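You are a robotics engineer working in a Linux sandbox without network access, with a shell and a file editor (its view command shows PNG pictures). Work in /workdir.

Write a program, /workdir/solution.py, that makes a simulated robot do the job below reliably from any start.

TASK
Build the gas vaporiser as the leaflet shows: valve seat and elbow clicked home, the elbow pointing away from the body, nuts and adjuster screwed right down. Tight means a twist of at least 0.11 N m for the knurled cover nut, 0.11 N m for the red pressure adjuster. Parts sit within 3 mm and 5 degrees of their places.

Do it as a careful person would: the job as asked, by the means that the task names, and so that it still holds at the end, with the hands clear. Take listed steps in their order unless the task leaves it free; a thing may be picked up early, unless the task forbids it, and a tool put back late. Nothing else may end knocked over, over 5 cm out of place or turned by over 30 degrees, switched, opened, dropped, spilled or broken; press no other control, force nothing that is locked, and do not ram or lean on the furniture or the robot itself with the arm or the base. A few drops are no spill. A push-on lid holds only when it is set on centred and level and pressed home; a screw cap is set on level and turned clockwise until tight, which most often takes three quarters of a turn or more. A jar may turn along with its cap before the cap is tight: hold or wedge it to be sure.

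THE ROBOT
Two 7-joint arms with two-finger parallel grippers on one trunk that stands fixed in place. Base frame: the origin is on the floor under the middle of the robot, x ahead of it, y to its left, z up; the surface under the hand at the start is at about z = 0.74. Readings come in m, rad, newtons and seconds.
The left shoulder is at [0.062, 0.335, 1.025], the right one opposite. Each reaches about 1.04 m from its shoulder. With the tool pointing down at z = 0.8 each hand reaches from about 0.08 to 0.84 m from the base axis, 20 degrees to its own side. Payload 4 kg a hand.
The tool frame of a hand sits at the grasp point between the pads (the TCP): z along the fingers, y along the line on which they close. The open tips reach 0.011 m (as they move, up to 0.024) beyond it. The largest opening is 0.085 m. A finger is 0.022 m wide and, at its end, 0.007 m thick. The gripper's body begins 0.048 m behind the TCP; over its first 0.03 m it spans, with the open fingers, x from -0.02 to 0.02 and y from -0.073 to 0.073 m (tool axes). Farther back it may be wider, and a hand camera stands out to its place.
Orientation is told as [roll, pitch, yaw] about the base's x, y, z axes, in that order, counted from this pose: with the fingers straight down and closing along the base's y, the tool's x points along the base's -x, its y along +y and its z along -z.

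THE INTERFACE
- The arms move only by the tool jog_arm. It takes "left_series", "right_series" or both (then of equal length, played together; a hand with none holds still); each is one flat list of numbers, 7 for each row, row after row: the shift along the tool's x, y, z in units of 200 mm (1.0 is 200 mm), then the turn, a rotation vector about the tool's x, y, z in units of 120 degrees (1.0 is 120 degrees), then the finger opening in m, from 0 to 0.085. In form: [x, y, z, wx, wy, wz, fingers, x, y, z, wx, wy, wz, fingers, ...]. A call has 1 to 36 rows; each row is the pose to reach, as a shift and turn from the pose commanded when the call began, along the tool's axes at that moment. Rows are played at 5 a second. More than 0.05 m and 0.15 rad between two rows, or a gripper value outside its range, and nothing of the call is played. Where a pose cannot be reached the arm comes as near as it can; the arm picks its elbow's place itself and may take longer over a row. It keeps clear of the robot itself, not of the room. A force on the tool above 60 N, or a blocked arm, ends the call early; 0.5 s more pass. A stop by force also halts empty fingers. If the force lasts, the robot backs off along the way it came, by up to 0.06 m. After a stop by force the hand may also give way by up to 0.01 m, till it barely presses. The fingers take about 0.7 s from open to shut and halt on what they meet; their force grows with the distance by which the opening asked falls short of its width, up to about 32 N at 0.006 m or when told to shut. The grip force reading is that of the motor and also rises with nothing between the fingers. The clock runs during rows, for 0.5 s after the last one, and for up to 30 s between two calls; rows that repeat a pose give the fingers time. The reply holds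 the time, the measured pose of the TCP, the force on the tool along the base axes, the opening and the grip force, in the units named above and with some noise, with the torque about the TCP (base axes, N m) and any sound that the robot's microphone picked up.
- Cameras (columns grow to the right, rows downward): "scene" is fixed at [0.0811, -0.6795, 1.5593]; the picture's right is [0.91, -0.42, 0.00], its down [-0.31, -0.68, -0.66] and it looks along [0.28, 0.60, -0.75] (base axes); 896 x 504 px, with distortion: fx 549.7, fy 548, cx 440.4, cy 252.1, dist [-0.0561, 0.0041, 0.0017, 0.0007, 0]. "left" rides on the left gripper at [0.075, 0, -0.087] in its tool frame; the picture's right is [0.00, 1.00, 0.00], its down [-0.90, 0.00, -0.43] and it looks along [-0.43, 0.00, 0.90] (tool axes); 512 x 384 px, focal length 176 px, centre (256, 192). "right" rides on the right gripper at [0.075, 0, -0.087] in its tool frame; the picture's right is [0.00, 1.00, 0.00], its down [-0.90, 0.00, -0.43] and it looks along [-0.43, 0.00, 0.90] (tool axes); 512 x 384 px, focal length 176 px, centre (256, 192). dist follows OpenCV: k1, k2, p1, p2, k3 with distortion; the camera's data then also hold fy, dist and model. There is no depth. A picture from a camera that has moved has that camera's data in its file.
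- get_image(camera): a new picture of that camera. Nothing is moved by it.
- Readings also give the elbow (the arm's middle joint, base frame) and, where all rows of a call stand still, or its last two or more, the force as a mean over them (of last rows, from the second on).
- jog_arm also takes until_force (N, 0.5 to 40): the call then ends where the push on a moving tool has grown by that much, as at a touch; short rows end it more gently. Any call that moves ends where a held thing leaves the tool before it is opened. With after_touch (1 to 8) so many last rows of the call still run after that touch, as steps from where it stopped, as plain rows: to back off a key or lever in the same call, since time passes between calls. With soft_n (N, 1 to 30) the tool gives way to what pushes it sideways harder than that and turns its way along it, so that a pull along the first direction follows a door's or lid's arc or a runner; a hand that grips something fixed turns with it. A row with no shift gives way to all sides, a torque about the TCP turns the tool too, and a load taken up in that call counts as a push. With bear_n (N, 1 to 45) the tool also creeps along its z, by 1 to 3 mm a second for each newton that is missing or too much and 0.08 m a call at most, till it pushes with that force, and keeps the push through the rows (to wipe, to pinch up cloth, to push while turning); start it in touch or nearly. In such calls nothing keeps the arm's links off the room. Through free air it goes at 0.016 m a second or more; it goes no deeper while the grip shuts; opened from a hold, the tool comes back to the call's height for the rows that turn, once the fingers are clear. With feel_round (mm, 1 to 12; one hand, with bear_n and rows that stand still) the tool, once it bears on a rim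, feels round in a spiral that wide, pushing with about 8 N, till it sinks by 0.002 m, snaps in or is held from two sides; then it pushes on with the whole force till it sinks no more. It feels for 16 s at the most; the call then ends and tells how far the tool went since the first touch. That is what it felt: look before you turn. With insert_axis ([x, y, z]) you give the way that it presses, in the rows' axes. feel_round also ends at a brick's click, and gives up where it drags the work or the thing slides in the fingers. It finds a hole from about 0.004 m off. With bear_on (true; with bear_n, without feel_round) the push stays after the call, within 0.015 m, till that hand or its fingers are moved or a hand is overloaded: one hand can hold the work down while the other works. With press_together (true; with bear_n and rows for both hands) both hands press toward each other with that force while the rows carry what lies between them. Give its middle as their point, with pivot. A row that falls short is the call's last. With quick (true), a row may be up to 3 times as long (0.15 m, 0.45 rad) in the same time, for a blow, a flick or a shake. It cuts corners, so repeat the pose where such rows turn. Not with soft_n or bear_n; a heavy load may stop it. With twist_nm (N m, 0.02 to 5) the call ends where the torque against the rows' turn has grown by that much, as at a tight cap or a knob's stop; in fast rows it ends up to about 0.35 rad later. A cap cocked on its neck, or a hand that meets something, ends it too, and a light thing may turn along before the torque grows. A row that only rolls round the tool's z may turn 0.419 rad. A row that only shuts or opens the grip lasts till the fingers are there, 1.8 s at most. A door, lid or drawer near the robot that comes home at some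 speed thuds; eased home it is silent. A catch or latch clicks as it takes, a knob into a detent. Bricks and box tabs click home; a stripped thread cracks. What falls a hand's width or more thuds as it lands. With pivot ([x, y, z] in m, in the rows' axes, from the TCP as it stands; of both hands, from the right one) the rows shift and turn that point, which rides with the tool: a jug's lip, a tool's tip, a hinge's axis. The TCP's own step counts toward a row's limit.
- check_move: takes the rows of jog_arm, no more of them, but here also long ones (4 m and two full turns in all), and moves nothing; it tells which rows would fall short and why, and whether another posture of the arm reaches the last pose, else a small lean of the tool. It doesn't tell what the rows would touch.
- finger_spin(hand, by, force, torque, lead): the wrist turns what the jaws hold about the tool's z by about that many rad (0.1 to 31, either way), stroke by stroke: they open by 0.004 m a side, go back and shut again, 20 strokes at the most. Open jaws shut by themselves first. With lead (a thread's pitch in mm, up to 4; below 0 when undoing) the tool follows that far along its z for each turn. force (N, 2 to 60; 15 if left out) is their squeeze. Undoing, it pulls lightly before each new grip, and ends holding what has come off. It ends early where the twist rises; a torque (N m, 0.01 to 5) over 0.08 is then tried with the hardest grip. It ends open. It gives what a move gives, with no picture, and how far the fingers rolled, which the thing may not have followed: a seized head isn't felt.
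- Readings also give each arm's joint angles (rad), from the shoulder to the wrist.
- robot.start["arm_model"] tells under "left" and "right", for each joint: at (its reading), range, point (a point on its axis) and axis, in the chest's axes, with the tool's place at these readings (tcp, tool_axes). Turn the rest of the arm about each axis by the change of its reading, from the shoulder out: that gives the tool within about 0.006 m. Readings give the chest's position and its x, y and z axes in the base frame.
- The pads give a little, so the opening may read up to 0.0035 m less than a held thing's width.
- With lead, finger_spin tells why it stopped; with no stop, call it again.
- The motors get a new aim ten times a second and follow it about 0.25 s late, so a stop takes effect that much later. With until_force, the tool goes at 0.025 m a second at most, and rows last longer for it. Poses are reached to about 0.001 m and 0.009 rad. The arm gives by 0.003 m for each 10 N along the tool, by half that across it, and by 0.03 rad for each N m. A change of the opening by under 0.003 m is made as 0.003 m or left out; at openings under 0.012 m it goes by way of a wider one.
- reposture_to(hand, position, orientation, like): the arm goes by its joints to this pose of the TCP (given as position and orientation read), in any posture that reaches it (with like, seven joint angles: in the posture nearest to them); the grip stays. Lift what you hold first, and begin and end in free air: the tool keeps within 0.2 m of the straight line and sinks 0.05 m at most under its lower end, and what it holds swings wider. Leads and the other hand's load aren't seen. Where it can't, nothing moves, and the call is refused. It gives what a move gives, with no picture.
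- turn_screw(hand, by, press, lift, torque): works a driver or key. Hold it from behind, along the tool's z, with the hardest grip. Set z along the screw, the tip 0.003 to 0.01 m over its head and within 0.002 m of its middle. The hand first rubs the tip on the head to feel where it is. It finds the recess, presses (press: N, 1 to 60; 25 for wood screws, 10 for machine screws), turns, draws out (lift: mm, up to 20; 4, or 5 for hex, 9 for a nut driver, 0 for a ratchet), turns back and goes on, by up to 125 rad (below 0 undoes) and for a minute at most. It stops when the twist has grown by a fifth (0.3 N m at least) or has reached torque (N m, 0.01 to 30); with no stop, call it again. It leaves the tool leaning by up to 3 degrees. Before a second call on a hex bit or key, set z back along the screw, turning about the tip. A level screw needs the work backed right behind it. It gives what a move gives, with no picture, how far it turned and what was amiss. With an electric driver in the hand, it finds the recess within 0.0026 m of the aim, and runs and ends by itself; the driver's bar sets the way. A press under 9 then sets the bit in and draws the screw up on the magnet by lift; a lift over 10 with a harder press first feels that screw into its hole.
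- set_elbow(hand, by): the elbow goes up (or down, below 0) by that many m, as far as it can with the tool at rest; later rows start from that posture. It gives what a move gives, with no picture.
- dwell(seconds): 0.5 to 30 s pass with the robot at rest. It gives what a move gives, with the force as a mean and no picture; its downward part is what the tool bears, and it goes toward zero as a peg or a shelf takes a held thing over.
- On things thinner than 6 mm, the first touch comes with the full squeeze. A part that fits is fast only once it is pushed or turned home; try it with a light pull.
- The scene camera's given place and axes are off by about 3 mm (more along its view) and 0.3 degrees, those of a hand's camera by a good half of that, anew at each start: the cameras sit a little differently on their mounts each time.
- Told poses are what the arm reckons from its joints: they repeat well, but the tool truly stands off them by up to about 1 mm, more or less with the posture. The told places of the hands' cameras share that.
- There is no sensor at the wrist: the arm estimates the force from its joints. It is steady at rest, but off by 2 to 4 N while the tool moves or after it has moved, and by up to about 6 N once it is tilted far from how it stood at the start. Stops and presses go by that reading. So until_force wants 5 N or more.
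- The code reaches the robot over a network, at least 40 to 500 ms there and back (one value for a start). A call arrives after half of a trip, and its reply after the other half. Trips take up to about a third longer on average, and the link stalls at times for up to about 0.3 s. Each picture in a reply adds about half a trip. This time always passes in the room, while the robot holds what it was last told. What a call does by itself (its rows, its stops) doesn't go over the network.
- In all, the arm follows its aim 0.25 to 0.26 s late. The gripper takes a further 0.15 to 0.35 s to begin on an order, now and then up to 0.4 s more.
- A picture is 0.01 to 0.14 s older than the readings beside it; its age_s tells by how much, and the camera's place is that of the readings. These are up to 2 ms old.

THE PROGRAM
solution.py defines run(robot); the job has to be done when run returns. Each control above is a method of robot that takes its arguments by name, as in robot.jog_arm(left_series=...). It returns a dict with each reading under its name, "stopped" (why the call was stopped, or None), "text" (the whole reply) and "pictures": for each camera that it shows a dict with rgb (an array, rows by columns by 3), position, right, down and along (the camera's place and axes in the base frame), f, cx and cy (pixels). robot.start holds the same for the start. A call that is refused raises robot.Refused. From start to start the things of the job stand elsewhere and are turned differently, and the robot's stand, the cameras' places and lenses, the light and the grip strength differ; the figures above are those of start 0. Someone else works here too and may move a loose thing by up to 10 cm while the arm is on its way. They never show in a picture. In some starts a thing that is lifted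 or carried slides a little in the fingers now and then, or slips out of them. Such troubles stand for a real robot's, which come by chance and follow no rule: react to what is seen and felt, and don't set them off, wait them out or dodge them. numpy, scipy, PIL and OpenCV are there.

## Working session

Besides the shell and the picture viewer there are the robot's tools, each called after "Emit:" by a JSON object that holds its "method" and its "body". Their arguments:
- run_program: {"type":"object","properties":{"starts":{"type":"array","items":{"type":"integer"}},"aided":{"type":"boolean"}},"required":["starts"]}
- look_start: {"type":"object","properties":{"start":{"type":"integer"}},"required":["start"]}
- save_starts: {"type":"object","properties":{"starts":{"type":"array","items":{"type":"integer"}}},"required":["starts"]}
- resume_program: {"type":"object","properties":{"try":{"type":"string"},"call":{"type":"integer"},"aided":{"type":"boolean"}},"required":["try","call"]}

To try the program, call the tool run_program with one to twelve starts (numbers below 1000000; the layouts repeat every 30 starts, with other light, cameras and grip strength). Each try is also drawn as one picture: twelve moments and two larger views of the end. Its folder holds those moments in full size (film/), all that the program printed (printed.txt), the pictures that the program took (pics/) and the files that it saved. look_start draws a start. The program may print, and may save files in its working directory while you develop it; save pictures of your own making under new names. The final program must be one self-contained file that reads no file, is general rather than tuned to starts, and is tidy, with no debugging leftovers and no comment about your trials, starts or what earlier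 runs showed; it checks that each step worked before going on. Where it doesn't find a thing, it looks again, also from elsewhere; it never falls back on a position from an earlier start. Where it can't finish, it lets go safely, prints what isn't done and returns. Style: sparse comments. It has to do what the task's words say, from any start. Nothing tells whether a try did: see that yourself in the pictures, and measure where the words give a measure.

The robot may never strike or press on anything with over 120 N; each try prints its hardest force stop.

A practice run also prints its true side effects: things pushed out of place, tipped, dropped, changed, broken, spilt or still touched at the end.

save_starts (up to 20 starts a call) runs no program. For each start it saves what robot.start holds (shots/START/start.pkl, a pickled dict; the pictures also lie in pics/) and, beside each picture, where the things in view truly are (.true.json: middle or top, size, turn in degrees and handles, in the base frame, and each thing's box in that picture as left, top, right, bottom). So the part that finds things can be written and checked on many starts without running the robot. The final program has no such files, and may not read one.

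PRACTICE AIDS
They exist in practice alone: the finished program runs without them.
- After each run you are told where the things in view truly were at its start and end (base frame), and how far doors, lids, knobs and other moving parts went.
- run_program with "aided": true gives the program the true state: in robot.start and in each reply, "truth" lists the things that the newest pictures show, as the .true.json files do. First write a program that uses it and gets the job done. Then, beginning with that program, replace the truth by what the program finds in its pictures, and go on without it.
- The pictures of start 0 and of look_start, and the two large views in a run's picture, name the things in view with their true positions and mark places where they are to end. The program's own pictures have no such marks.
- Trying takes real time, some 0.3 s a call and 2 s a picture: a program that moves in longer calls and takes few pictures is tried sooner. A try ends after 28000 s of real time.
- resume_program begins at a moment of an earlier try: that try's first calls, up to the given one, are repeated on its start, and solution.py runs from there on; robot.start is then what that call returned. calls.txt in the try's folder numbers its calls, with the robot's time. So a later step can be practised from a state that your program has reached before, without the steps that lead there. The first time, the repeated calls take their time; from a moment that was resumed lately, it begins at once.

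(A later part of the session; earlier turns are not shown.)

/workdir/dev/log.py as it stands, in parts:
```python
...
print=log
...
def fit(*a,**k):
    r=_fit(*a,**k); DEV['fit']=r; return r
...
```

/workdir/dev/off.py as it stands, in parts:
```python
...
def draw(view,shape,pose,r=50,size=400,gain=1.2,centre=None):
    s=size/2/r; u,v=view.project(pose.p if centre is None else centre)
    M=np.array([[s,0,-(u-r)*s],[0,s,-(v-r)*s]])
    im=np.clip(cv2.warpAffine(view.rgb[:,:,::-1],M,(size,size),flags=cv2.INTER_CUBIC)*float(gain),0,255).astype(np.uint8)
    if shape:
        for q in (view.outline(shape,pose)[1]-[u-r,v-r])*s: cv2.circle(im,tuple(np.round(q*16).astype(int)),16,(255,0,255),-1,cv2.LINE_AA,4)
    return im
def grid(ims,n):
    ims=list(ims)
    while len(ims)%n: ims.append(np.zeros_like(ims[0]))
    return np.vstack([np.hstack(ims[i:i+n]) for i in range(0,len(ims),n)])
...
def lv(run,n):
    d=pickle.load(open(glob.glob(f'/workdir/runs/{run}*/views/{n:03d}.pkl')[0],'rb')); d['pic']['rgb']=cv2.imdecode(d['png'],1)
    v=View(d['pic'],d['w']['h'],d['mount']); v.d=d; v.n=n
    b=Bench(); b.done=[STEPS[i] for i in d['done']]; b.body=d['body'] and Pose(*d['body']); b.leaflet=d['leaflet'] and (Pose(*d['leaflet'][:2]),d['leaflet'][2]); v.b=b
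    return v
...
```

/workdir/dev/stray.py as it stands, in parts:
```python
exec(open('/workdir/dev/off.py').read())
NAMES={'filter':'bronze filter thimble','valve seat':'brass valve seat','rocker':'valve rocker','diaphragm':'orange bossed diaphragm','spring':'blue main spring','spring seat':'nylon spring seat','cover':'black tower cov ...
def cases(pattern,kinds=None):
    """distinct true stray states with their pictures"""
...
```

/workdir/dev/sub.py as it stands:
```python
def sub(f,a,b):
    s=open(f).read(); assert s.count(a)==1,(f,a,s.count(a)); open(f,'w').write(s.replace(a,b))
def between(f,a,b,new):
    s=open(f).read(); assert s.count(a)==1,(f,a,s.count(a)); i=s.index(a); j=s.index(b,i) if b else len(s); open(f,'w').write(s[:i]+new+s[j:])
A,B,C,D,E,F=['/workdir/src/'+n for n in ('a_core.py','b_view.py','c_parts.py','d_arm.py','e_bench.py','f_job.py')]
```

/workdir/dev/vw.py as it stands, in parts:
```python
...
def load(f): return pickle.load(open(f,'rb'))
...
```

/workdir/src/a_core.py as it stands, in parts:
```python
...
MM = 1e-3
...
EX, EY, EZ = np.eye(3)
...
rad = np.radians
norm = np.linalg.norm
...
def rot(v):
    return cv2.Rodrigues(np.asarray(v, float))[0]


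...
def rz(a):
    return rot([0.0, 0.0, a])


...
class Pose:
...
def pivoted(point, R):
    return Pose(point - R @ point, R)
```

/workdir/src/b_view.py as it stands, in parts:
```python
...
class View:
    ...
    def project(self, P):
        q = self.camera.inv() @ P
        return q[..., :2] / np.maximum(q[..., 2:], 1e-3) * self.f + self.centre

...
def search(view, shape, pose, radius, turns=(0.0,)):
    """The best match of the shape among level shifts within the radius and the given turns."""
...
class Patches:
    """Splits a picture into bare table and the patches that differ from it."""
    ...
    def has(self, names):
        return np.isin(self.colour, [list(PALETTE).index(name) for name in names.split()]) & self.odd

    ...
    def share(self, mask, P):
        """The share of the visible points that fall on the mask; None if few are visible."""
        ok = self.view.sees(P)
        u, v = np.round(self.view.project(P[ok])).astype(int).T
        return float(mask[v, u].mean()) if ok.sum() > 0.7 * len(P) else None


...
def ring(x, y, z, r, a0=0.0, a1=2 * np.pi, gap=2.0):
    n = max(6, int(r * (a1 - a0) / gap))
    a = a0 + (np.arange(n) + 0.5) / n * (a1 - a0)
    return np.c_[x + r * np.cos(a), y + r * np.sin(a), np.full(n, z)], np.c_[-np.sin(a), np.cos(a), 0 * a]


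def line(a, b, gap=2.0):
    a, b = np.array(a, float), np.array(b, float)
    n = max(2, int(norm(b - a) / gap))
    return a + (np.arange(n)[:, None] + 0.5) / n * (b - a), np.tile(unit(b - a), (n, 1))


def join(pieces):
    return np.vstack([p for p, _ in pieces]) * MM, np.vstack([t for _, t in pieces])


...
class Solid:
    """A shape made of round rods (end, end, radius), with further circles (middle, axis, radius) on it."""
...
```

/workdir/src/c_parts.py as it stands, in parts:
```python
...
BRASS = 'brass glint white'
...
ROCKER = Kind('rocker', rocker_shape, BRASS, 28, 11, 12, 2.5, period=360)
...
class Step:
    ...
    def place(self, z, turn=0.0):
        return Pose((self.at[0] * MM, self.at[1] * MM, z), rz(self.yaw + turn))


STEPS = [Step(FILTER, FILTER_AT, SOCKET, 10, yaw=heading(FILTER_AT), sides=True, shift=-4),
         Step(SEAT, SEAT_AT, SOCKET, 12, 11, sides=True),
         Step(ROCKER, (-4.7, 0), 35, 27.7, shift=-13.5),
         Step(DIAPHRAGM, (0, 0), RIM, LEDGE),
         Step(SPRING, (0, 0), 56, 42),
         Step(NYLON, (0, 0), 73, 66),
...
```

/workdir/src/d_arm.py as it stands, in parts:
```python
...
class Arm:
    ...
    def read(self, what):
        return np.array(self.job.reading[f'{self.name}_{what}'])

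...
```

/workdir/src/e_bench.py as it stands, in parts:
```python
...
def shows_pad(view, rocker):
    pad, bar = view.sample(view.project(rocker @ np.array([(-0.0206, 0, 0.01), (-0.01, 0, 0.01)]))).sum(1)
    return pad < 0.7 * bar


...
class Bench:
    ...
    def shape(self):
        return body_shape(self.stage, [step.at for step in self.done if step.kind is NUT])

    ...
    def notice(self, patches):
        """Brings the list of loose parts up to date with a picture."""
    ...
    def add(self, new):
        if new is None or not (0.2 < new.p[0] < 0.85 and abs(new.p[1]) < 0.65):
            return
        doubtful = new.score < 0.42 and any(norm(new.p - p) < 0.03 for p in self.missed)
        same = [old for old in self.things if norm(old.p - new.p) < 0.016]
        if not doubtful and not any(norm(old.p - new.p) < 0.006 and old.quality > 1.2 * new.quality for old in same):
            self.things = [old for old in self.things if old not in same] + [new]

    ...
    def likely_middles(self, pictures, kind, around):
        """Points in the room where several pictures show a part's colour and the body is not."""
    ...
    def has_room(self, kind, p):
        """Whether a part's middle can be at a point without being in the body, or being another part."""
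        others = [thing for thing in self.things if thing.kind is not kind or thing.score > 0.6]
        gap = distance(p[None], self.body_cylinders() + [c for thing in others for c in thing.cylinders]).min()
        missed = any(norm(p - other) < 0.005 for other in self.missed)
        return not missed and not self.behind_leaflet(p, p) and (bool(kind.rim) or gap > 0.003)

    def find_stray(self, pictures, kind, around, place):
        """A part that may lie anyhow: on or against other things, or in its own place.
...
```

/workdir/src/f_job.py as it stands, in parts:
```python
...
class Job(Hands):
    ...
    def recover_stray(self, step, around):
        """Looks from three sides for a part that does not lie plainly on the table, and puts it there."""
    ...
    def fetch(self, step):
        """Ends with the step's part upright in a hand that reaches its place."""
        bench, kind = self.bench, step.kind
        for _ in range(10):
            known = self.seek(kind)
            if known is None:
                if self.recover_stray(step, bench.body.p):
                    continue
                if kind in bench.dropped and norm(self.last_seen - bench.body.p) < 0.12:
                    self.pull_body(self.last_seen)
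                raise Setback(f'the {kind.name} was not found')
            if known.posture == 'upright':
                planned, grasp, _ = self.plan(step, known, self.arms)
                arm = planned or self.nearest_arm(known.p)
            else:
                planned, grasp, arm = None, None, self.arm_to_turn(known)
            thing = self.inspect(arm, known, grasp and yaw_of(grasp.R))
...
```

View /workdir/v/a.png

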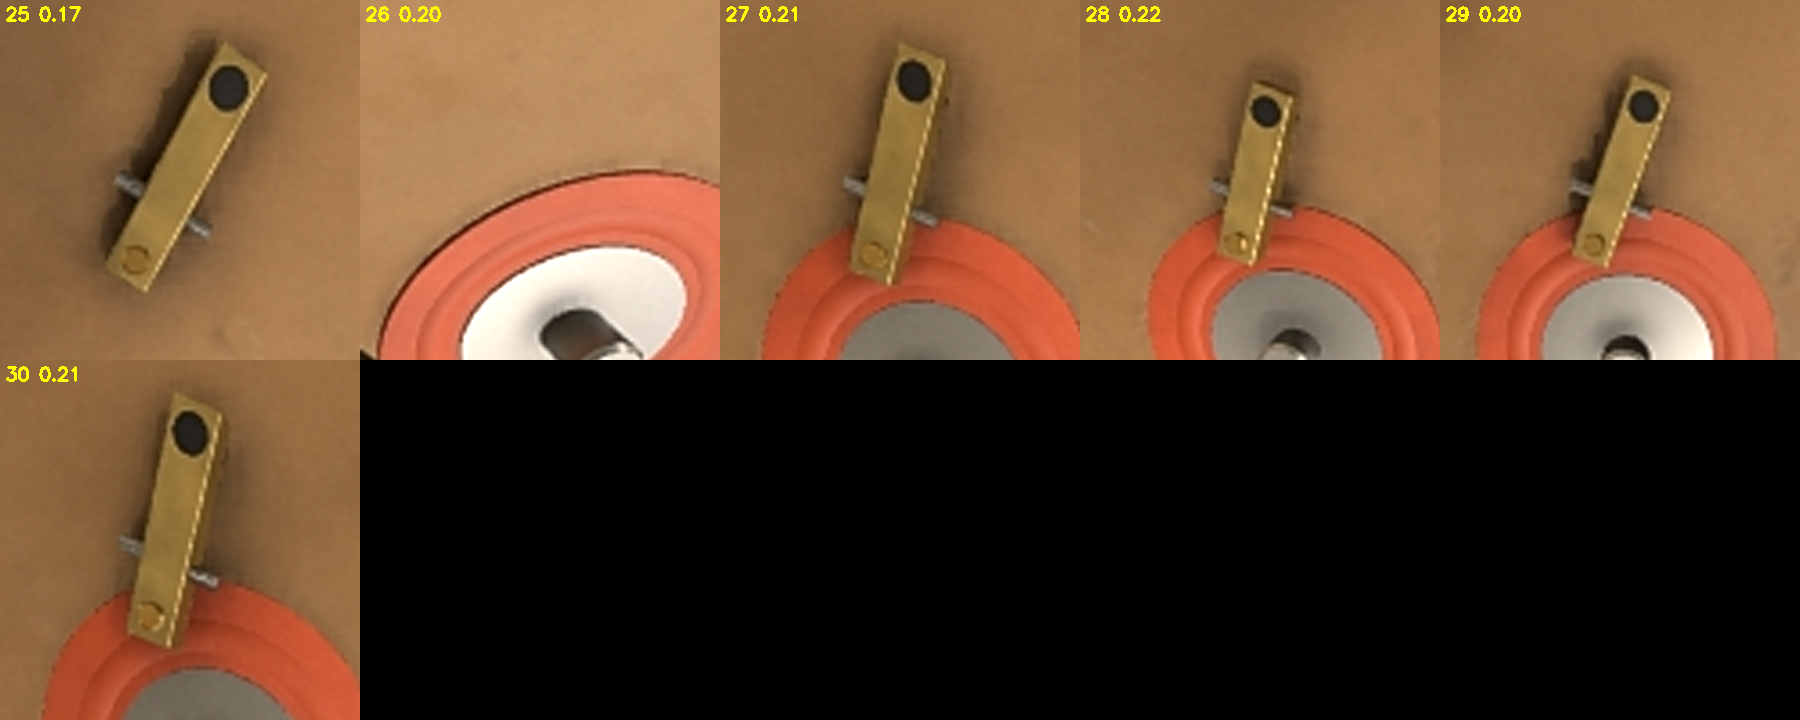

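```bash
cd /workdir && sed -n 62,152p src/c_parts.py; sed -n 249,307p src/e_bench.py
```

```text
def cover_shape(eye):
    holes = seen_past(eye, [ring(*s, EAR, 3.05) for s in STUDS], 49, 23, False)
    return join(cover_plate(eye, 0) + holes + [ring(0, 0, 49, 7.5), ring(0, 0, 49, 21.5, gap=4)])


def diaphragm_shape(eye):
    return join([ring(0, 0, 2, 52, gap=3), ring(0, 0, 3.3, 29.9, gap=3)])


def rocker_shape(eye):
    corners = [(-27.5, -5.9, 10), (27.5, -5.9, 10), (27.5, 5.9, 10), (-27.5, 5.9, 10)]
    pieces = [line(corners[i - 1], corners[i], 1.5) for i in range(4)]
    return join(pieces + [ring(-20.6, 0, 10, 4.35, gap=0.8)])


def turned(*steps, rings=(), rods=(), circles=(), bore=0.0):
    """A lathe-turned solid from its steps (foot, top, radius) and further rings (height, radius)."""
    rings = [(z, r) for z0, z1, r in steps for z in (z0, z1)] + list(rings)
    return Solid([((0, 0, z0), (0, 0, z1), r) for z0, z1, r in steps] + list(rods),
                 [((0, 0, z), EZ, r) for z, r in rings] + list(circles), bore)


class Kind:
    """A sort of part: its edges, colours and size, and where the fingers take it (width, height of their tips).

    period is the turn after which it looks the same (None: round). It may be found upright, on its side
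    or tipped onto its neck; each posture is the part's pose over the spot on the table under its middle."""

    def __init__(self, name, shape, colours, radius, height, width, tips, period=None, rim=None, necked=False):
        self.name, self.shape, self.colours, self.period, self.rim = name, shape, colours, period, rim
        self.radius, self.height, self.width, self.tips = np.array([radius, height, width, tips]) * MM
        self.necked, self.flip = necked, Pose((0, 0, self.height), rot(np.pi * EX))
        self.turns = rad(np.arange(0, 360, period or 15))
        self.postures = [('upright', Pose((0, 0, 0)))]
        if isinstance(shape, Solid):
            for side in (1, -1) if period else (1,):
                R = rot(rad(9) * EY * bool(period)) @ rot(side * np.pi / 2 * EX)
                self.postures.append(('lying', Pose(self.width / 2 * EZ - self.height / 2 * R[:, 2], R)))
        if necked:
            (_, shoulder, neck), (_, _, head) = shape.rods
            R = rot(np.arctan2(shoulder[2], head - neck) * EX)
            self.postures.append(('lying', Pose((0, -self.height / 2 * R[1, 2], neck * MM * R[2, 1]), R)))


BRASS = 'brass glint white'
BARB_AT, BARB_TIP = 21.7, 36
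FILTER = Kind('filter', turned((0, 23, 7.8), rings=[(2.4, 7.8), (20.6, 7.8)]), 'bronze dark grey', 8, 23, 16, 14)
SEAT = Kind('valve seat', turned((0, 7, 6), (7, 15.6, 7.8), rings=[(16, 2.15), (0, 2.15)]), BRASS,
            8, 16, 16, 9, necked=True)
ROCKER = Kind('rocker', rocker_shape, BRASS, 28, 11, 12, 2.5, period=360)
DIAPHRAGM = Kind('diaphragm', diaphragm_shape, 'red', 52, 17, 17, 6, rim=(2, 52))
SPRING = Kind('spring', turned((1.7, 28.2, 12.3), rings=[(1.7, 9.2), (28.2, 9.2)], bore=9.2), 'blue',
              13, 30, 26, 14)
NYLON = Kind('spring seat', turned((0, 6, 8.5), (6, 13.2, 13.5)), 'white grey', 13.5, 14, 27, 7, necked=True)
COVER = Kind('cover', cover_shape, 'dark grey', 75, 49, 44, 30, period=90, rim=(EAR, 57.5))
NUT = Kind('nut', turned((0, 3.3, 7.5), (3.3, 12.8, 9.65), rings=[(13, 2.95), (0, 2.95)]), BRASS,
           10, 13, 20, 4, necked=True)
ADJUSTER = Kind('adjuster', turned((0, 9, 7), (9, 21.3, 12.6)), 'red', 13, 22, 26, 11.5, necked=True)
ELBOW = Kind('elbow', turned((0, 28.5, 12.9), rings=[(0, 9.3), (32, 9)],
                             rods=[((0, 0, BARB_AT), (BARB_TIP, 0, BARB_AT), 6.1)],
                             circles=[((x, 0, BARB_AT), EX, r)
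                                      for x, r in ((18.5, 6.4), (24.7, 6.4), (31, 6.4), (BARB_TIP, 4.8))]),
             'green', 37, 32, 26, 14, period=360)
KINDS = [FILTER, SEAT, ROCKER, DIAPHRAGM, SPRING, NYLON, COVER, NUT, ADJUSTER, ELBOW]


class Step:
    """A part's place in the body (mm): the heights of its foot where it enters, where it comes to rest and
    when it is home. sides holds the fingers to one line; shift moves them along the part."""

    def __init__(self, kind, at, entry, rest, home=None, yaw=0.0, sides=False, shift=0.0, lead=None):
        self.kind, self.at, self.yaw, self.shift, self.lead = kind, at, yaw, shift * MM, lead
        self.entry, self.rest, self.home = entry * MM, rest * MM, (home or rest) * MM
        self.turns = [0.0] if sides else kind.turns
        self.clicks = home is not None and lead is None

    def place(self, z, turn=0.0):
        return Pose((self.at[0] * MM, self.at[1] * MM, z), rz(self.yaw + turn))


STEPS = [Step(FILTER, FILTER_AT, SOCKET, 10, yaw=heading(FILTER_AT), sides=True, shift=-4),
         Step(SEAT, SEAT_AT, SOCKET, 12, 11, sides=True),
         Step(ROCKER, (-4.7, 0), 35, 27.7, shift=-13.5),
         Step(DIAPHRAGM, (0, 0), RIM, LEDGE),
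         Step(SPRING, (0, 0), 56, 42),
         Step(NYLON, (0, 0), 73, 66),
         Step(COVER, (0, 0), STUD_TOP, COVER_FOOT),
         *[Step(NUT, stud, STUD_TOP, 56, 50, lead=1.0) for stud in STUDS],
         Step(ADJUSTER, (0, 0), 91, 87, 81, lead=1.5),
         Step(ELBOW, SPIGOT_AT, SPIGOT_TOP, 25.5, LUG)]
    def likely_middles(self, pictures, kind, around):
        """Points in the room where several pictures show a part's colour and the body is not."""
        k = np.arange(-0.13, 0.13, 0.004)
        grid = np.stack(np.meshgrid(k + around[0], k + around[1], TABLE + np.arange(0.006, 0.08, 0.004)), -1)
        votes = np.zeros(grid.shape[:-1])
        for patches in pictures:
            colour = ndimage.binary_fill_holes(patches.has(kind.colours.split()[0])) + 0.5 * patches.has(kind.colours)
            colour = cv2.GaussianBlur(np.float32(colour), (0, 0), 400 * (kind.radius if kind.rim else kind.width / 2))
            u, v = np.moveaxis(patches.view.project(grid), -1, 0)
            votes += np.sqrt(ndimage.map_coordinates(colour, [v, u], order=1))
        peaks = (votes == ndimage.maximum_filter(votes, 5)) & (votes > 0.4 * len(pictures))
        points = grid[peaks][np.argsort(8 * norm((grid[peaks] - around)[:, :2], axis=1) - votes[peaks])]
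        return [p for p in points if self.has_room(kind, p)][:2 if kind.rim or kind is ELBOW else 6]

    def has_room(self, kind, p):
        """Whether a part's middle can be at a point without being in the body, or being another part."""
        others = [thing for thing in self.things if thing.kind is not kind or thing.score > 0.6]
        gap = distance(p[None], self.body_cylinders() + [c for thing in others for c in thing.cylinders]).min()
        missed = any(norm(p - other) < 0.005 for other in self.missed)
        return not missed and not self.behind_leaflet(p, p) and (bool(kind.rim) or gap > 0.003)

    def find_stray(self, pictures, kind, around, place):
        """A part that may lie anyhow: on or against other things, or in its own place.

        Many attitudes are fitted at each likely point; then the best fits are jogged and fitted again."""
        views, solid = [patches.view for patches in pictures], isinstance(kind.shape, Solid)
        middle = EZ * (kind.rim[0] * MM if kind.rim else kind.height / 2)
        sigma = np.array([0.004 + 0.1 * kind.radius] * 3 + [0.3, 0.3, 0.4 * bool(kind.period)])

        def fitted(pose):
            pose, score = fit(views, kind.shape, pose, sigma, (12, 8, 6, 4, 2, 1.5) if kind.rim else (4, 3, 2, 1.5))
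            inside = [pose @ (0.7 * kind.shape(pose.inv() @ view.camera.p)[0] + 0.3 * middle) for view in views]
            shares = [[seen.share(seen.has(names), P) for names in (kind.colours.split()[0], kind.colours)]
                      for seen, P in zip(pictures, inside)]
            shares = [pair for pair in shares if None not in pair]
            main, any_colour = np.mean(shares, axis=0) if len(shares) > 1 else (0, 0)
            main = any_colour if kind is FILTER and abs(pose.R[2, 2]) > 0.99 else main
            centre = pose @ middle
            possible = centre[2] > TABLE + 0.002 and (norm(pose.p - place.p) < 0.006 or self.has_room(kind, centre))
            possible &= solid or pose.R[2, 2] > 0.5
            possible &= kind is not ROCKER or sum(shows_pad(view, pose) for view in views) > 1
            return score * min(1, any_colour / 0.6) * min(1, main / 0.2) * possible, pose

        heights = np.linspace(1, -1, 40) if solid else np.linspace(1, 0.55, 16 if kind is DIAPHRAGM else 9)
        attitudes = [rot(np.arccos(z) * flat(2.4 * i)) @ rz(turn) for i, z in enumerate(heights)
                     for turn in rad(np.arange(0, kind.period or 1, 45))]
        guesses = [Pose(p - R @ middle, R) for p in self.likely_middles(pictures, kind, around) for R in attitudes]
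        guesses += [Pose(self.on_top(around + (x, y, 0)), place.R) for x, y in product((-0.008, 0, 0.008), repeat=2)]
        fits, random = [fitted(pose) for pose in guesses + [place]], np.random.default_rng(0)
        for _ in range(8):
            fits = sorted(fits, key=lambda pair: -pair[0])[:5]
            for _, pose in fits * 3:
                shift, turn = (0.6 * sigma * random.normal(size=6)).reshape(2, 3)
                fits.append(fitted(pose @ pivoted(middle, rot(turn)).shifted(shift)))
        score, pose = max(fits, key=lambda pair: pair[0])
        spot = Pose(at_height(pose @ middle, TABLE))
        found = score > (0.4 if kind is SPRING else 0.55)
        return Thing(kind, 'astray', spot, spot.inv() @ pose, score, views[0]) if found else None
```

```bash
cd /workdir && cat dev/stray.py | head -40; cat > /tmp/a.py <<'E'
exec(open('/workdir/dev/off.py').read())
v=lv('032_start115',27); b=v.b; P=Patches(v)
print(v.d.keys())
b.dropped.add(ROCKER)
b.notice(P); print([(t.kind.name,t.posture,round(t.score,2),t.p.round(3)) for t in b.things])
p=np.array([0.399,0.26,0.745])
u,w=v.project(p).astype(int)
def crop(m): return cv2.resize(np.uint8(m)[max(0,w-60):w+60,u-60:u+60]*255,(360,360),interpolation=0)[...,None].repeat(3,2)
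ims=[crop(P.odd),crop(P.has('brass')),crop(P.has(BRASS)),crop(P.sharp)]
vs=[lv('032_start115',n) for n in (28,29,30)]; Ps=[Patches(x) for x in vs]
print(b.likely_middles(Ps,ROCKER,p+(0.01,0.01,0)))
pose=Pose(p-0.003*EZ,rz(rad(-151)))
pose,s=fit(vs,ROCKER.shape,pose,[.004]*3+[.3,.3,.3],(4,3,2,1.5)); print(s,pose.p,pose.R[2,2],[shows_pad(x,pose) for x in vs])
for x,q in zip(vs,Ps):
    ins=pose@(0.7*ROCKER.shape(None)[0]+0.3*EZ*ROCKER.height/2)
    print([q.share(q.has(n),ins) for n in ('brass',BRASS)],q.share(q.odd,ins))
    ims.append(draw(x,ROCKER.shape,pose,r=60,size=360))
t=b.find_stray(Ps,ROCKER,p+(0.01,0.01,0),b.body@STEPS[2].place(STEPS[2].rest)); print(t and (t.score,t.p))
cv2.imwrite('/workdir/v/a.png',grid(ims,4))
E
python /tmp/a.py | cut -c1-900
```

```text
exec(open('/workdir/dev/off.py').read())
NAMES={'filter':'bronze filter thimble','valve seat':'brass valve seat','rocker':'valve rocker','diaphragm':'orange bossed diaphragm','spring':'blue main spring','spring seat':'nylon spring seat','cover':'black tower cover','nut':'knurled cover nut','adjuster':'red pressure adjuster','elbow':'green outlet elbow'}
def cases(pattern,kinds=None):
    """distinct true stray states with their pictures"""
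    seen=set()
    for r in sorted(glob.glob('/workdir/runs/'+pattern)):
        run=r.split('/')[-1]
        try: S=pickle.load(open(r+'/strays.pkl','rb'))
        except FileNotFoundError: continue
        for s in S:
            if kinds and s['kind'] not in kinds: continue
            V=[lv(run,n) for n in s['views']]; b=V[0].b; kind=KN[s['kind']]
            done=[b.body@st.place(st.home+kind.height/2).p for st in b.done if st.kind is kind]
            T=[t for v in V for t in v.d['truth'] if t['name']==NAMES[kind.name] and all(norm(np.array(t['centre'])-p)>0.012 for p in done)]
            if not T: continue
            t=min(T,key=lambda t:norm(np.array(t['centre'][:2])-s['around'][:2])); key=(run,kind.name,tuple(np.round(np.array(t['centre'])/0.012)))
            if key in seen or norm(np.array(t['centre'][:2])-s['around'][:2])>0.1: continue
            seen.add(key)
            b.things=[]
            for k,po,p,pp,pR,sc in s['things']:
                x=Thing(KN[k],po,Pose(p),Pose(p).inv()@Pose(pp,pR),sc,V[0]); b.things.append(x)
            yield run,s,V,b,kind,t
dict_keys(['pic', 'png', 'pose', 'w', 'mount', 'truth', 'done', 'body', 'leaflet', 'hold', 'by', 'tag'])
[('diaphragm', 'upright', np.float64(0.87), array([0.362, 0.213, 0.74 ]))]
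[array([0.403, 0.264, 0.75 ]), array([0.519, 0.156, 0.798]), array([0.399, 0.228, 0.818]), array([0.535, 0.148, 0.782]), array([0.383, 0.216, 0.798]), array([0.423, 0.212, 0.818])]
0.9649686386033696 [0.39973299 0.26097428 0.7402551 ] 0.9991194822619076 [np.True_, np.True_, np.True_]
[0.6166666666666667, 0.9416666666666667] 1.0
[0.35833333333333334, 0.95] 1.0
[0.9166666666666666, 0.9583333333333334] 1.0
(np.float64(0.965189350286395), array([0.39991333, 0.26111968, 0.74      ]))
```

```bash
cd /workdir && cat > /tmp/a.py <<'E'
exec(open('/workdir/dev/stray.py').read())
S=pickle.load(open('/workdir/runs/032_start115/strays.pkl','rb'))
print([(s['views'],s['around'].round(3)) for s in S])
s=S[0]; print([(k,po,p.round(3),round(sc,2)) for k,po,p,pp,pR,sc in s['things']])
for run,s,V,b,kind,t in cases('032_start115'):
    Ps=[Patches(v) for v in V]
    print(b.leaflet[0].p,b.likely_middles(Ps,kind,s['around']), b.has_room(kind,np.array(t['centre'])))
    r=b.find_stray(Ps,kind,s['around'],b.body@STEPS[2].place(STEPS[2].rest)); print(r and (r.score,r.p))
E
python /tmp/a.py | cut -c1-1500
```

```text
[([28, 29, 30], array([0.434, 0.208, 0.74 ])), ([58, 59, 60], array([0.532, 0.057, 0.74 ])), ([89, 90, 91], array([0.532, 0.057, 0.74 ])), ([121, 122, 123], array([0.532, 0.057, 0.74 ])), ([154, 155, 156], array([0.532, 0.057, 0.74 ])), ([187, 188, 189], array([0.532, 0.057, 0.74 ])), ([220, 221, 222], array([0.532, 0.057, 0.74 ])), ([255, 256, 257], array([0.532, 0.057, 0.74 ])), ([289, 290, 291], array([0.532, 0.057, 0.74 ])), ([324, 325, 326], array([0.532, 0.057, 0.74 ]))]
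[('elbow', 'lying', array([ 0.629, -0.304,  0.74 ]), 0.67), ('nut', 'upright', array([ 0.325, -0.096,  0.74 ]), 0.8), ('nut', 'upright', array([ 0.498, -0.109,  0.74 ]), 0.81), ('cover', 'upright', array([ 0.538, -0.204,  0.74 ]), np.float64(0.89)), ('nut', 'upright', array([ 0.418, -0.274,  0.74 ]), 0.85), ('nut', 'upright', array([ 0.342, -0.009,  0.74 ]), 0.82), ('adjuster', 'upright', array([0.635, 0.024, 0.74 ]), 0.7), ('valve seat', 'lying', array([0.241, 0.065, 0.74 ]), 0.36), ('spring seat', 'upright', array([0.425, 0.438, 0.74 ]), 0.83), ('spring', 'upright', array([0.606, 0.286, 0.74 ]), 0.68), ('diaphragm', 'upright', array([0.362, 0.213, 0.74 ]), np.float64(0.87))]
[0.70806251 0.05989636 0.74      ] [array([0.40781712, 0.26595144, 0.75      ]), array([0.51581712, 0.15795144, 0.802     ]), array([0.39981712, 0.22995144, 0.818     ]), array([0.52381712, 0.09795144, 0.778     ]), array([0.42381712, 0.20995144, 0.818     ]), array([0.44381712, 0.15395144, 0.746     ])] True
None
```

```bash
cd /workdir && cat > /tmp/e.py <<'E'
exec(open('/workdir/dev/sub.py').read())
sub(E,'''        guesses = [Pose(p - R @ middle, R) for p in self.likely_middles(pictures, kind, around) for R in attitudes]
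''','''        middles = self.likely_middles(pictures, kind, around)
        guesses = [Pose(p - R @ middle, R) for p in middles for R in attitudes]
        for p, view in zip(middles, views * 2) if kind is ROCKER else ():
            level, _ = search(view, kind.shape, Pose(p - middle), 0.018, rad(np.arange(0, 360, 6)))
            guesses += [level @ pivoted(middle, rot(pitch * EY) @ rz(turn))
                        for pitch, turn in product((0, 0.3, -0.3), (0, np.pi))]
''')
sub(F,'''                if self.recover_stray(step, bench.body.p):
                    continue
''','''                places = [self.last_seen] * int(norm(self.last_seen - bench.body.p) > 0.05) + [bench.body.p]
                if any(self.recover_stray(step, p) for p in places + [big.p for big in bench.things if big.kind.rim]):
                    continue
''')
E
python /tmp/e.py; cat > /tmp/a.py <<'E'
exec(open('/workdir/dev/stray.py').read())
import time
for run,s,V,b,kind,t in cases('0*',['rocker']):
    Ps=[Patches(v) for v in V]; t0=time.time()
    r=b.find_stray(Ps,kind,s['around'],b.body@STEPS[2].place(STEPS[2].rest))
    print(run,s['views'][0],'tilt',t.get('tilt'),t['centre'],t['foot_top_z'],r and (round(r.score,2),((r.middle-t['centre'])*1e3).round(1),round(np.degrees(np.arccos(r.pose.R[2,2])))),round(time.time()-t0))
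E
python /tmp/a.py | cut -c1-200
```

```text
018_start2 71 tilt 0 [0.498, 0.18, 0.745] [0.74, 0.751] None 33
018_start4 59 tilt 46 [0.539, 0.031, 0.769] [0.745, 0.792] (np.float64(0.9), array([ 1. ,  0.2, -0.8]), 45) 32
018_start4 63 tilt 12 [0.537, 0.035, 0.76] [0.748, 0.771] (np.float64(0.91), array([ 0.4, -0.4, -1.5]), 13) 28
018_start5 137 tilt 0 [0.446, -0.065, 0.745] [0.74, 0.751] None 19
022_start40 60 tilt 0 [0.584, 0.01, 0.745] [0.74, 0.751] (np.float64(0.97), array([ 0.3, -0.4, -0.8]), 5) 25
022_start46 48 tilt 45 [0.47, 0.071, 0.773] [0.749, 0.796] (np.float64(0.84), array([-1.3, -0.4, -1.4]), 44) 30
022_start48 50 tilt 90 [0.464, 0.215, 0.751] [0.733, 0.77] None 28
022_start49 49 tilt 28 [0.501, -0.024, 0.758] [0.74, 0.775] (np.float64(0.92), array([ 0.6, -0.2, -0.5]), 29) 29
023_start62 40 tilt 68 [0.59, -0.071, 0.752] [0.733, 0.77] None 23
023_start65 49 tilt 81 [0.428, 0.01, 0.763] [0.743, 0.783] (np.float64(0.57), array([-3.8, -1.1,  7.5]), 59) 25
027_start91 72 tilt 6 [0.454, 0.011, 0.783] [0.775, 0.791] (np.float64(0.94), array([ 0.2,  0. , -1.4]), 5) 32
027_start94 48 tilt 0 [0.656, 0.135, 0.745] [0.74, 0.751] (np.float64(0.98), array([ 0.6, -0.6, -1. ]), 1) 24
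027_start95 61 tilt 178 [0.345, -0.169, 0.745] [0.738, 0.751] (np.float64(0.82), array([-1.7,  0.4,  0.3]), 7) 23
027_start96 35 tilt 28 [0.574, 0.239, 0.757] [0.739, 0.776] (np.float64(0.94), array([-1.2,  0.4, -0.7]), 27) 29
027_start98 68 tilt 0 [0.536, 0.137, 0.745] [0.74, 0.751] (np.float64(0.92), array([-0.4, -0.6, -1.5]), 2) 30
031_start100 27 tilt 0 [0.706, 0.105, 0.745] [0.74, 0.751] (np.float64(0.95), array([-1.2, -1.3, -0.2]), 7) 25
032_start115 28 tilt 3 [0.399, 0.26, 0.747] [0.74, 0.754] (np.float64(0.97), array([ 0.9,  1.1, -1.3]), 2) 25
```

```bash
cd /workdir && cat > /tmp/a.py <<'E'
exec(open('/workdir/dev/stray.py').read())
ims=[]
for run,s,V,b,kind,t in cases('0*',['rocker']):
    if t['tilt']>60 or run in('027_start94',):
        for v in V:
            im=draw(v,None,Pose(np.array(t['centre']),np.eye(3)),r=36,size=300); cv2.putText(im,f"{run[-7:]} t{t['tilt']} y{t['yaw']:.0f}",(5,20),0,0.55,(0,255,255),2); ims.append(im)
cv2.imwrite('/workdir/v/a.png',grid(ims,6))
E
python /tmp/a.py | cut -c1-200; awk '/== .* rocker/{f=1} /== .* diaphragm/{f=0} f' runs/027_start95/log.txt | grep -v "^    \(hand\|body\|foot\)" | cut -c1-190 | head -30
```

```text
== 548.4 rocker
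  inspect left rocker upright [0.492 0.151] s0.57 v55 err(1.0 0.6) tilt0
NOTE forced drop at (52.6 -38.0 125.0)
  NOTE fell_in False
Trying again: forced
== 568.7 rocker
  NOTE stray rocker v58 s0.62 at(128.5 -93.0 13.9) tilt46 truth(145.2 -79.0 5.0) tilt178
  NOTE stray rocker v61 s0.82 at(144.1 -80.3 5.2) tilt8 truth(144.6 -78.7 5.0) tilt178
  NOTE retrieve
  set_down
  inspect right rocker upright [ 0.574 -0.064] s0.47 v65 err(-1.8 0.3) tilt178
  sits True v69 d(-0.4 1.9) -0.1 s0.78 truth (-6.1 0.9) foot 25 tilt 180 yaw 0
```

View /workdir/v/a.png

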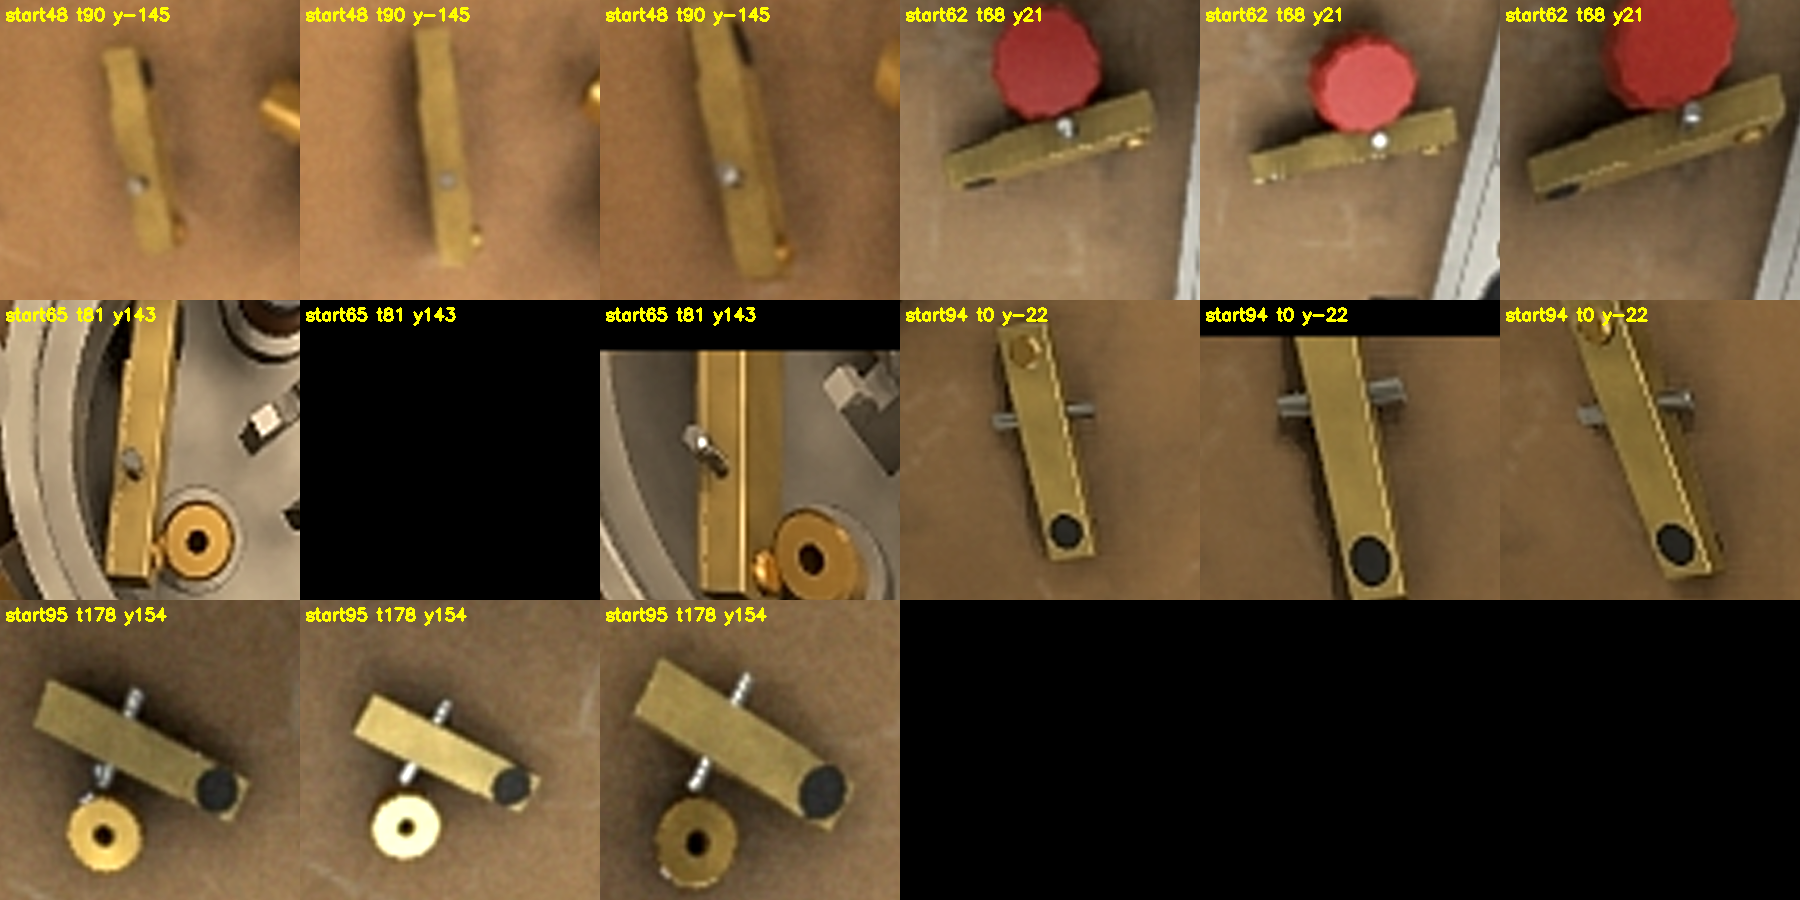

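```bash
cd /workdir && cat dev/quick.py dev/x_drop.py | cut -c1-220; sed -n 322,342p src/e_bench.py; grep -n "def spheres" -A22 src/d_arm.py; grep -n "^class Hold" -A22 src/*.py | cut -d- -f3- | cut -c1-160
```

```text
def short(self,arm,step):
    arm.spin(2.3,0.08,step.lead); arm.rise(0.04)
Job.screw_down=short
# forced drops near the body: one for each kind in DROP
DROP=dict(kinds=None,near=(0.05,0.10))
_insert=Job.insert; rng=np.random.default_rng()
dropped=set()
def insert(j,arm,step):
    if step not in dropped and (step.kind is not NUT or step.at in STUDS[::2]):
        dropped.add(step); b=j.bench
        for _ in range(30):
            r=rng.uniform(*DROP['near'])+0.5*step.kind.radius*bool(step.kind.rim); p=b.body.p+r*flat(rng.uniform(0,6.3))
            goal=Pose(at_height(p,TABLE+0.103),arm.aim.R)
            if arm.reaches(goal) and p[0]>0.36: break
        else: return _insert(j,arm,step)
        j.travel(arm,goal,descend=False); arm.hold,h=None,arm.hold; arm.grip(h.width+0.02); arm.grip(0); arm.hold=h
        u=tr(step.kind,p); log('NOTE forced drop at',mm(b.body.inv()@arm.tool.p))
        raise Dropped('forced',arm.tool.p)
    return _insert(j,arm,step)
Job.insert=insert
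_attempt=Job.attempt
def attempt(j,action):
    try: _attempt(j,action)
    except Setback as e:
        log('NOTE FAILED',j.step.kind.name,e)
        raise
Job.attempt=attempt
                local += [(step.at[0] + x, step.at[1], step.kind.width / MM / 2, (step.home + step.kind.height) / MM)
                          for x in along]
        local = np.array(local) * MM
        return list(np.c_[(self.body @ (local[:, :3] * (1, 1, 0)))[:, :2], local[:, 2:]])

    def free(self, p, radius, ignore=None):
        """Whether the table was seen bare all round a spot, and nothing has come there since."""
        P = np.vstack([ring(p[0], p[1], TABLE, r, gap=0.008)[0] for r in np.linspace(0.005, radius + 0.02, 4)])
        return (self.clearance(at_height(p, TABLE + 0.01)[None], np.array([radius]), ignore) > 0.03
                and any((patches.share(patches.bare, P) or 0) > 0.95 and patches.view.sees(P).all()
                        for patches in self.pictures))

    def clearance(self, centres, radii, ignore=None, body=True):
        """The least gap between some spheres and the things on the table."""
        cylinders = [c for thing in self.things if thing is not ignore for c in thing.cylinders]
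        cylinders += self.body_cylinders() if body and self.body is not None else []
        gap = (distance(centres, cylinders) - radii[:, None]).min() if cylinders else 1.0
        if self.leaflet is not None:
            x, y, z = np.moveaxis(self.leaflet[0].inv() @ centres, -1, 0)
            gaps = [(LEAFLET_LEAN * z - x) / np.hypot(1, LEAFLET_LEAN), np.abs(y) - self.leaflet[1], z - LEAFLET_HEIGHT]
            gap = min(gap, (np.max(gaps, axis=0) - radii).min())
28:    def spheres(self):
29-        kind = self.kind
30-        if kind.rim:
31-            P = [ring(0, 0, 7, r, gap=14)[0] for r in np.arange(kind.rim[1] - 8, 0, -14)]
32-            P = np.vstack(P + [(*s, 7) for s in STUDS if kind is COVER]) * MM
33-            return np.c_[self.pose @ P, np.full(len(P), 0.008)]
34-        return np.r_[self.pose @ (0, 0, kind.height / 2), np.hypot(kind.radius, kind.height / 2)][None]
35-
36-
37-class Arm:
38-    def __init__(self, job, name):
39-        self.job, self.robot, self.name = job, job.robot, name
40-        self.side = 1 if name == 'left' else -1
41-        start = job.reading
42-        self.chest, self.model = Pose(start['chest position'], np.transpose(start['chest axes'])), start['arm_model'][name]
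43-        self.shoulder = self.chest @ self.model['point'][1]
44-        self.parking = Pose((0.48, self.side * 0.48, 1.0), down(self.side * np.pi / 2))
45-        self.mount, self.offsets, self.hold = np.zeros(6), [np.zeros(3)], None
46-        self.aim, self.opening = self.tool, min(0.085, self.width)
47-
48-    def read(self, what):
49-        return np.array(self.job.reading[f'{self.name}_{what}'])
50-
--
107:    def spheres(self, poses, opening=None):
108-        local = hand_spheres(self.opening if opening is None else opening)
109-        if self.hold:
110-            local = np.vstack([hand_spheres(self.hold.width), self.hold.spheres])
111-        return np.array([pose @ local[:, :3] for pose in poses]), local[:, 3]
112-
113-    def look(self):
114-        view = View(self.robot.get_image(camera=self.name)['pictures'][self.name], self.width, self.mount)
115-        self.offsets.append(view.tool.p - self.read('position'))
116-        if self.hold:
117-            view.held = self.hold.spheres
118-        return view
119-
120-    def series(self, poses):
121-        rows = [self.aim.inv() @ pose for pose in poses]
122-        values = [v for row in rows for v in (*(row.p / 0.2), *(rotvec(row.R) / rad(120)), self.opening)]
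123-        return {self.name + '_series': [float(v) for v in values]}
124-
125-    def call(self, control, **arguments):
126-        """Runs a control that moves the arm; returns why it stopped, if it did."""
127-        try:
128-            self.job.reading = reply = control(**arguments)
129-        except self.robot.Refused as refusal:
src/d_arm.py:20:class Hold:
    """A part in the fingers: its pose in the tool's frame, and the tool's pose when it was taken."""

    def __init__(self, thing, tool, width):
        self.thing, self.kind, self.taken, self.width = thing, thing.kind, tool, width
        self.pose, self.sag = tool.inv() @ thing.pose, None

    @property
    def spheres(self):
        kind = self.kind
        if kind.rim:
            P = [ring(0, 0, 7, r, gap=14)[0] for r in np.arange(kind.rim[1] - 8, 0, -14)]
            P = np.vstack(P + [(*s, 7) for s in STUDS if kind is COVER]) * MM
            return np.c_[self.pose @ P, np.full(len(P), 0.008)]
        return np.r_[self.pose @ (0, 0, kind.height / 2), np.hypot(kind.radius, kind.height / 2)][None]


class Arm:
    def __init__(self, job, name):
        self.job, self.robot, self.name = job, job.robot, name
        self.side = 1 if name == 'left' else -1
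        start = job.reading
        self.chest, self.model = Pose(start['chest position'], np.transpose(start['chest axes'])), start['arm_model'][name]
```

```bash
cd /workdir && cat > /tmp/rk.py <<'E'
exec(open('/workdir/dev/stray.py').read())
def make(G):
    pin=Solid([((G['px'],s*6,G['pz']),(G['px'],s*13,G['pz']),G['pr']) for s in (-1,1)],[((G['px'],s*13,G['pz']),EY,G['pr']) for s in (-1,1)],gap=1.0)
    box=np.array([(-27.5,-5.9,G['z0']),(27.5,5.9,10)])
    def shape(eye):
        e=eye/MM
        faces=[(axis,side) for axis in range(3) for side in (0,1) if (e-box[side])[axis]*(side-0.5)>0]
        corners=list(product((0,1),repeat=3))
        pieces=[line(box[a,range(3)],box[b,range(3)],1.5) for a,b in product(corners,corners) if a<b and sum(np.not_equal(a,b))==1
                and any(a[axis]==b[axis]==side for axis,side in faces)]
        if e[2]>10: pieces+=[ring(-20.6,0,10,G['rt'],gap=0.8)]+[ring(G['qx'],0,G['qz'],G['qr'],gap=1.2)]
        if e[2]<0: pieces+=[ring(G['bx'],0,G['bz'],G['rb'],gap=0.8)]
        P,T=pin(eye); 
        t=np.sort((box[:,None]-P/MM)/(e-P/MM+1e-9),axis=0); hid=(t[0].max(1)<t[1].min(1))&(t[1].min(1)>0)
        return join(pieces+[(P[~hid]/MM,T[~hid])])
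    return shape
G=dict(px=9.5,pz=3,pr=1.6,z0=0,rt=4.35,qx=21,qz=11,qr=3,bx=-20.6,bz=1,rb=5.2)
MID=0.005*EZ
def best(V,c,shape,rolls=(0,90,180,270)):
    out=[]
    for roll in rolls:
        R=rot(rad(roll)*EX); fits=[]
        lev,_=search(V[0],shape,Pose(c-R@MID,R),0.005,rad(np.arange(0,360,6)))
        for turn in (0,np.pi):
          for pitch in (0,.2,-.2):
            fits.append(fit(V,shape,pivoted(lev@MID,rz(turn)@rot(pitch*np.cross(lev.R[:,0],EZ)))@lev,[.004]*3+[.3,.3,.3],(4,3,2,1.5,1.5)))
        out.append(max(fits,key=lambda f:f[1]))
    return out
E
cat > /tmp/a.py <<'E'
exec(open('/tmp/rk.py').read())
ims=[]
for run,s,V,b,kind,t in cases('0*',['rocker']):
    if run in ('022_start48','023_start62','027_start95','027_start94','032_start115','027_start98'):
        sh=make(G); o=best(V,np.array(t['centre']),sh)
        print(run,t['tilt'],[(round(s,2),round(np.degrees(np.arccos(p.R[2,2])))) for p,s in o])
        p=max(o,key=lambda f:f[1])[0]
        ims+=[draw(v,sh,p,r=36,size=300,centre=p@MID) for v in V]
cv2.imwrite('/workdir/v/a.png',grid(ims,6))
E
python /tmp/a.py | cut -c1-200
```

```text
022_start48 90 [(0.48, 19), (0.63, 88), (0.48, 173), (0.66, 92)]
023_start62 68 [(0.61, 14), (0.74, 72), (0.64, 171), (0.72, 78)]
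027_start94 0 [(0.85, 8), (0.78, 69), (0.79, 168), (0.79, 67)]
027_start95 178 [(0.74, 7), (0.73, 85), (0.82, 174), (0.76, 97)]
027_start98 0 [(0.78, 2), (0.67, 106), (0.73, 178), (0.68, 106)]
032_start115 3 [(0.8, 19), (0.76, 74), (0.79, 176), (0.77, 74)]<string>:61: RuntimeWarning: invalid value encountered in divide
```

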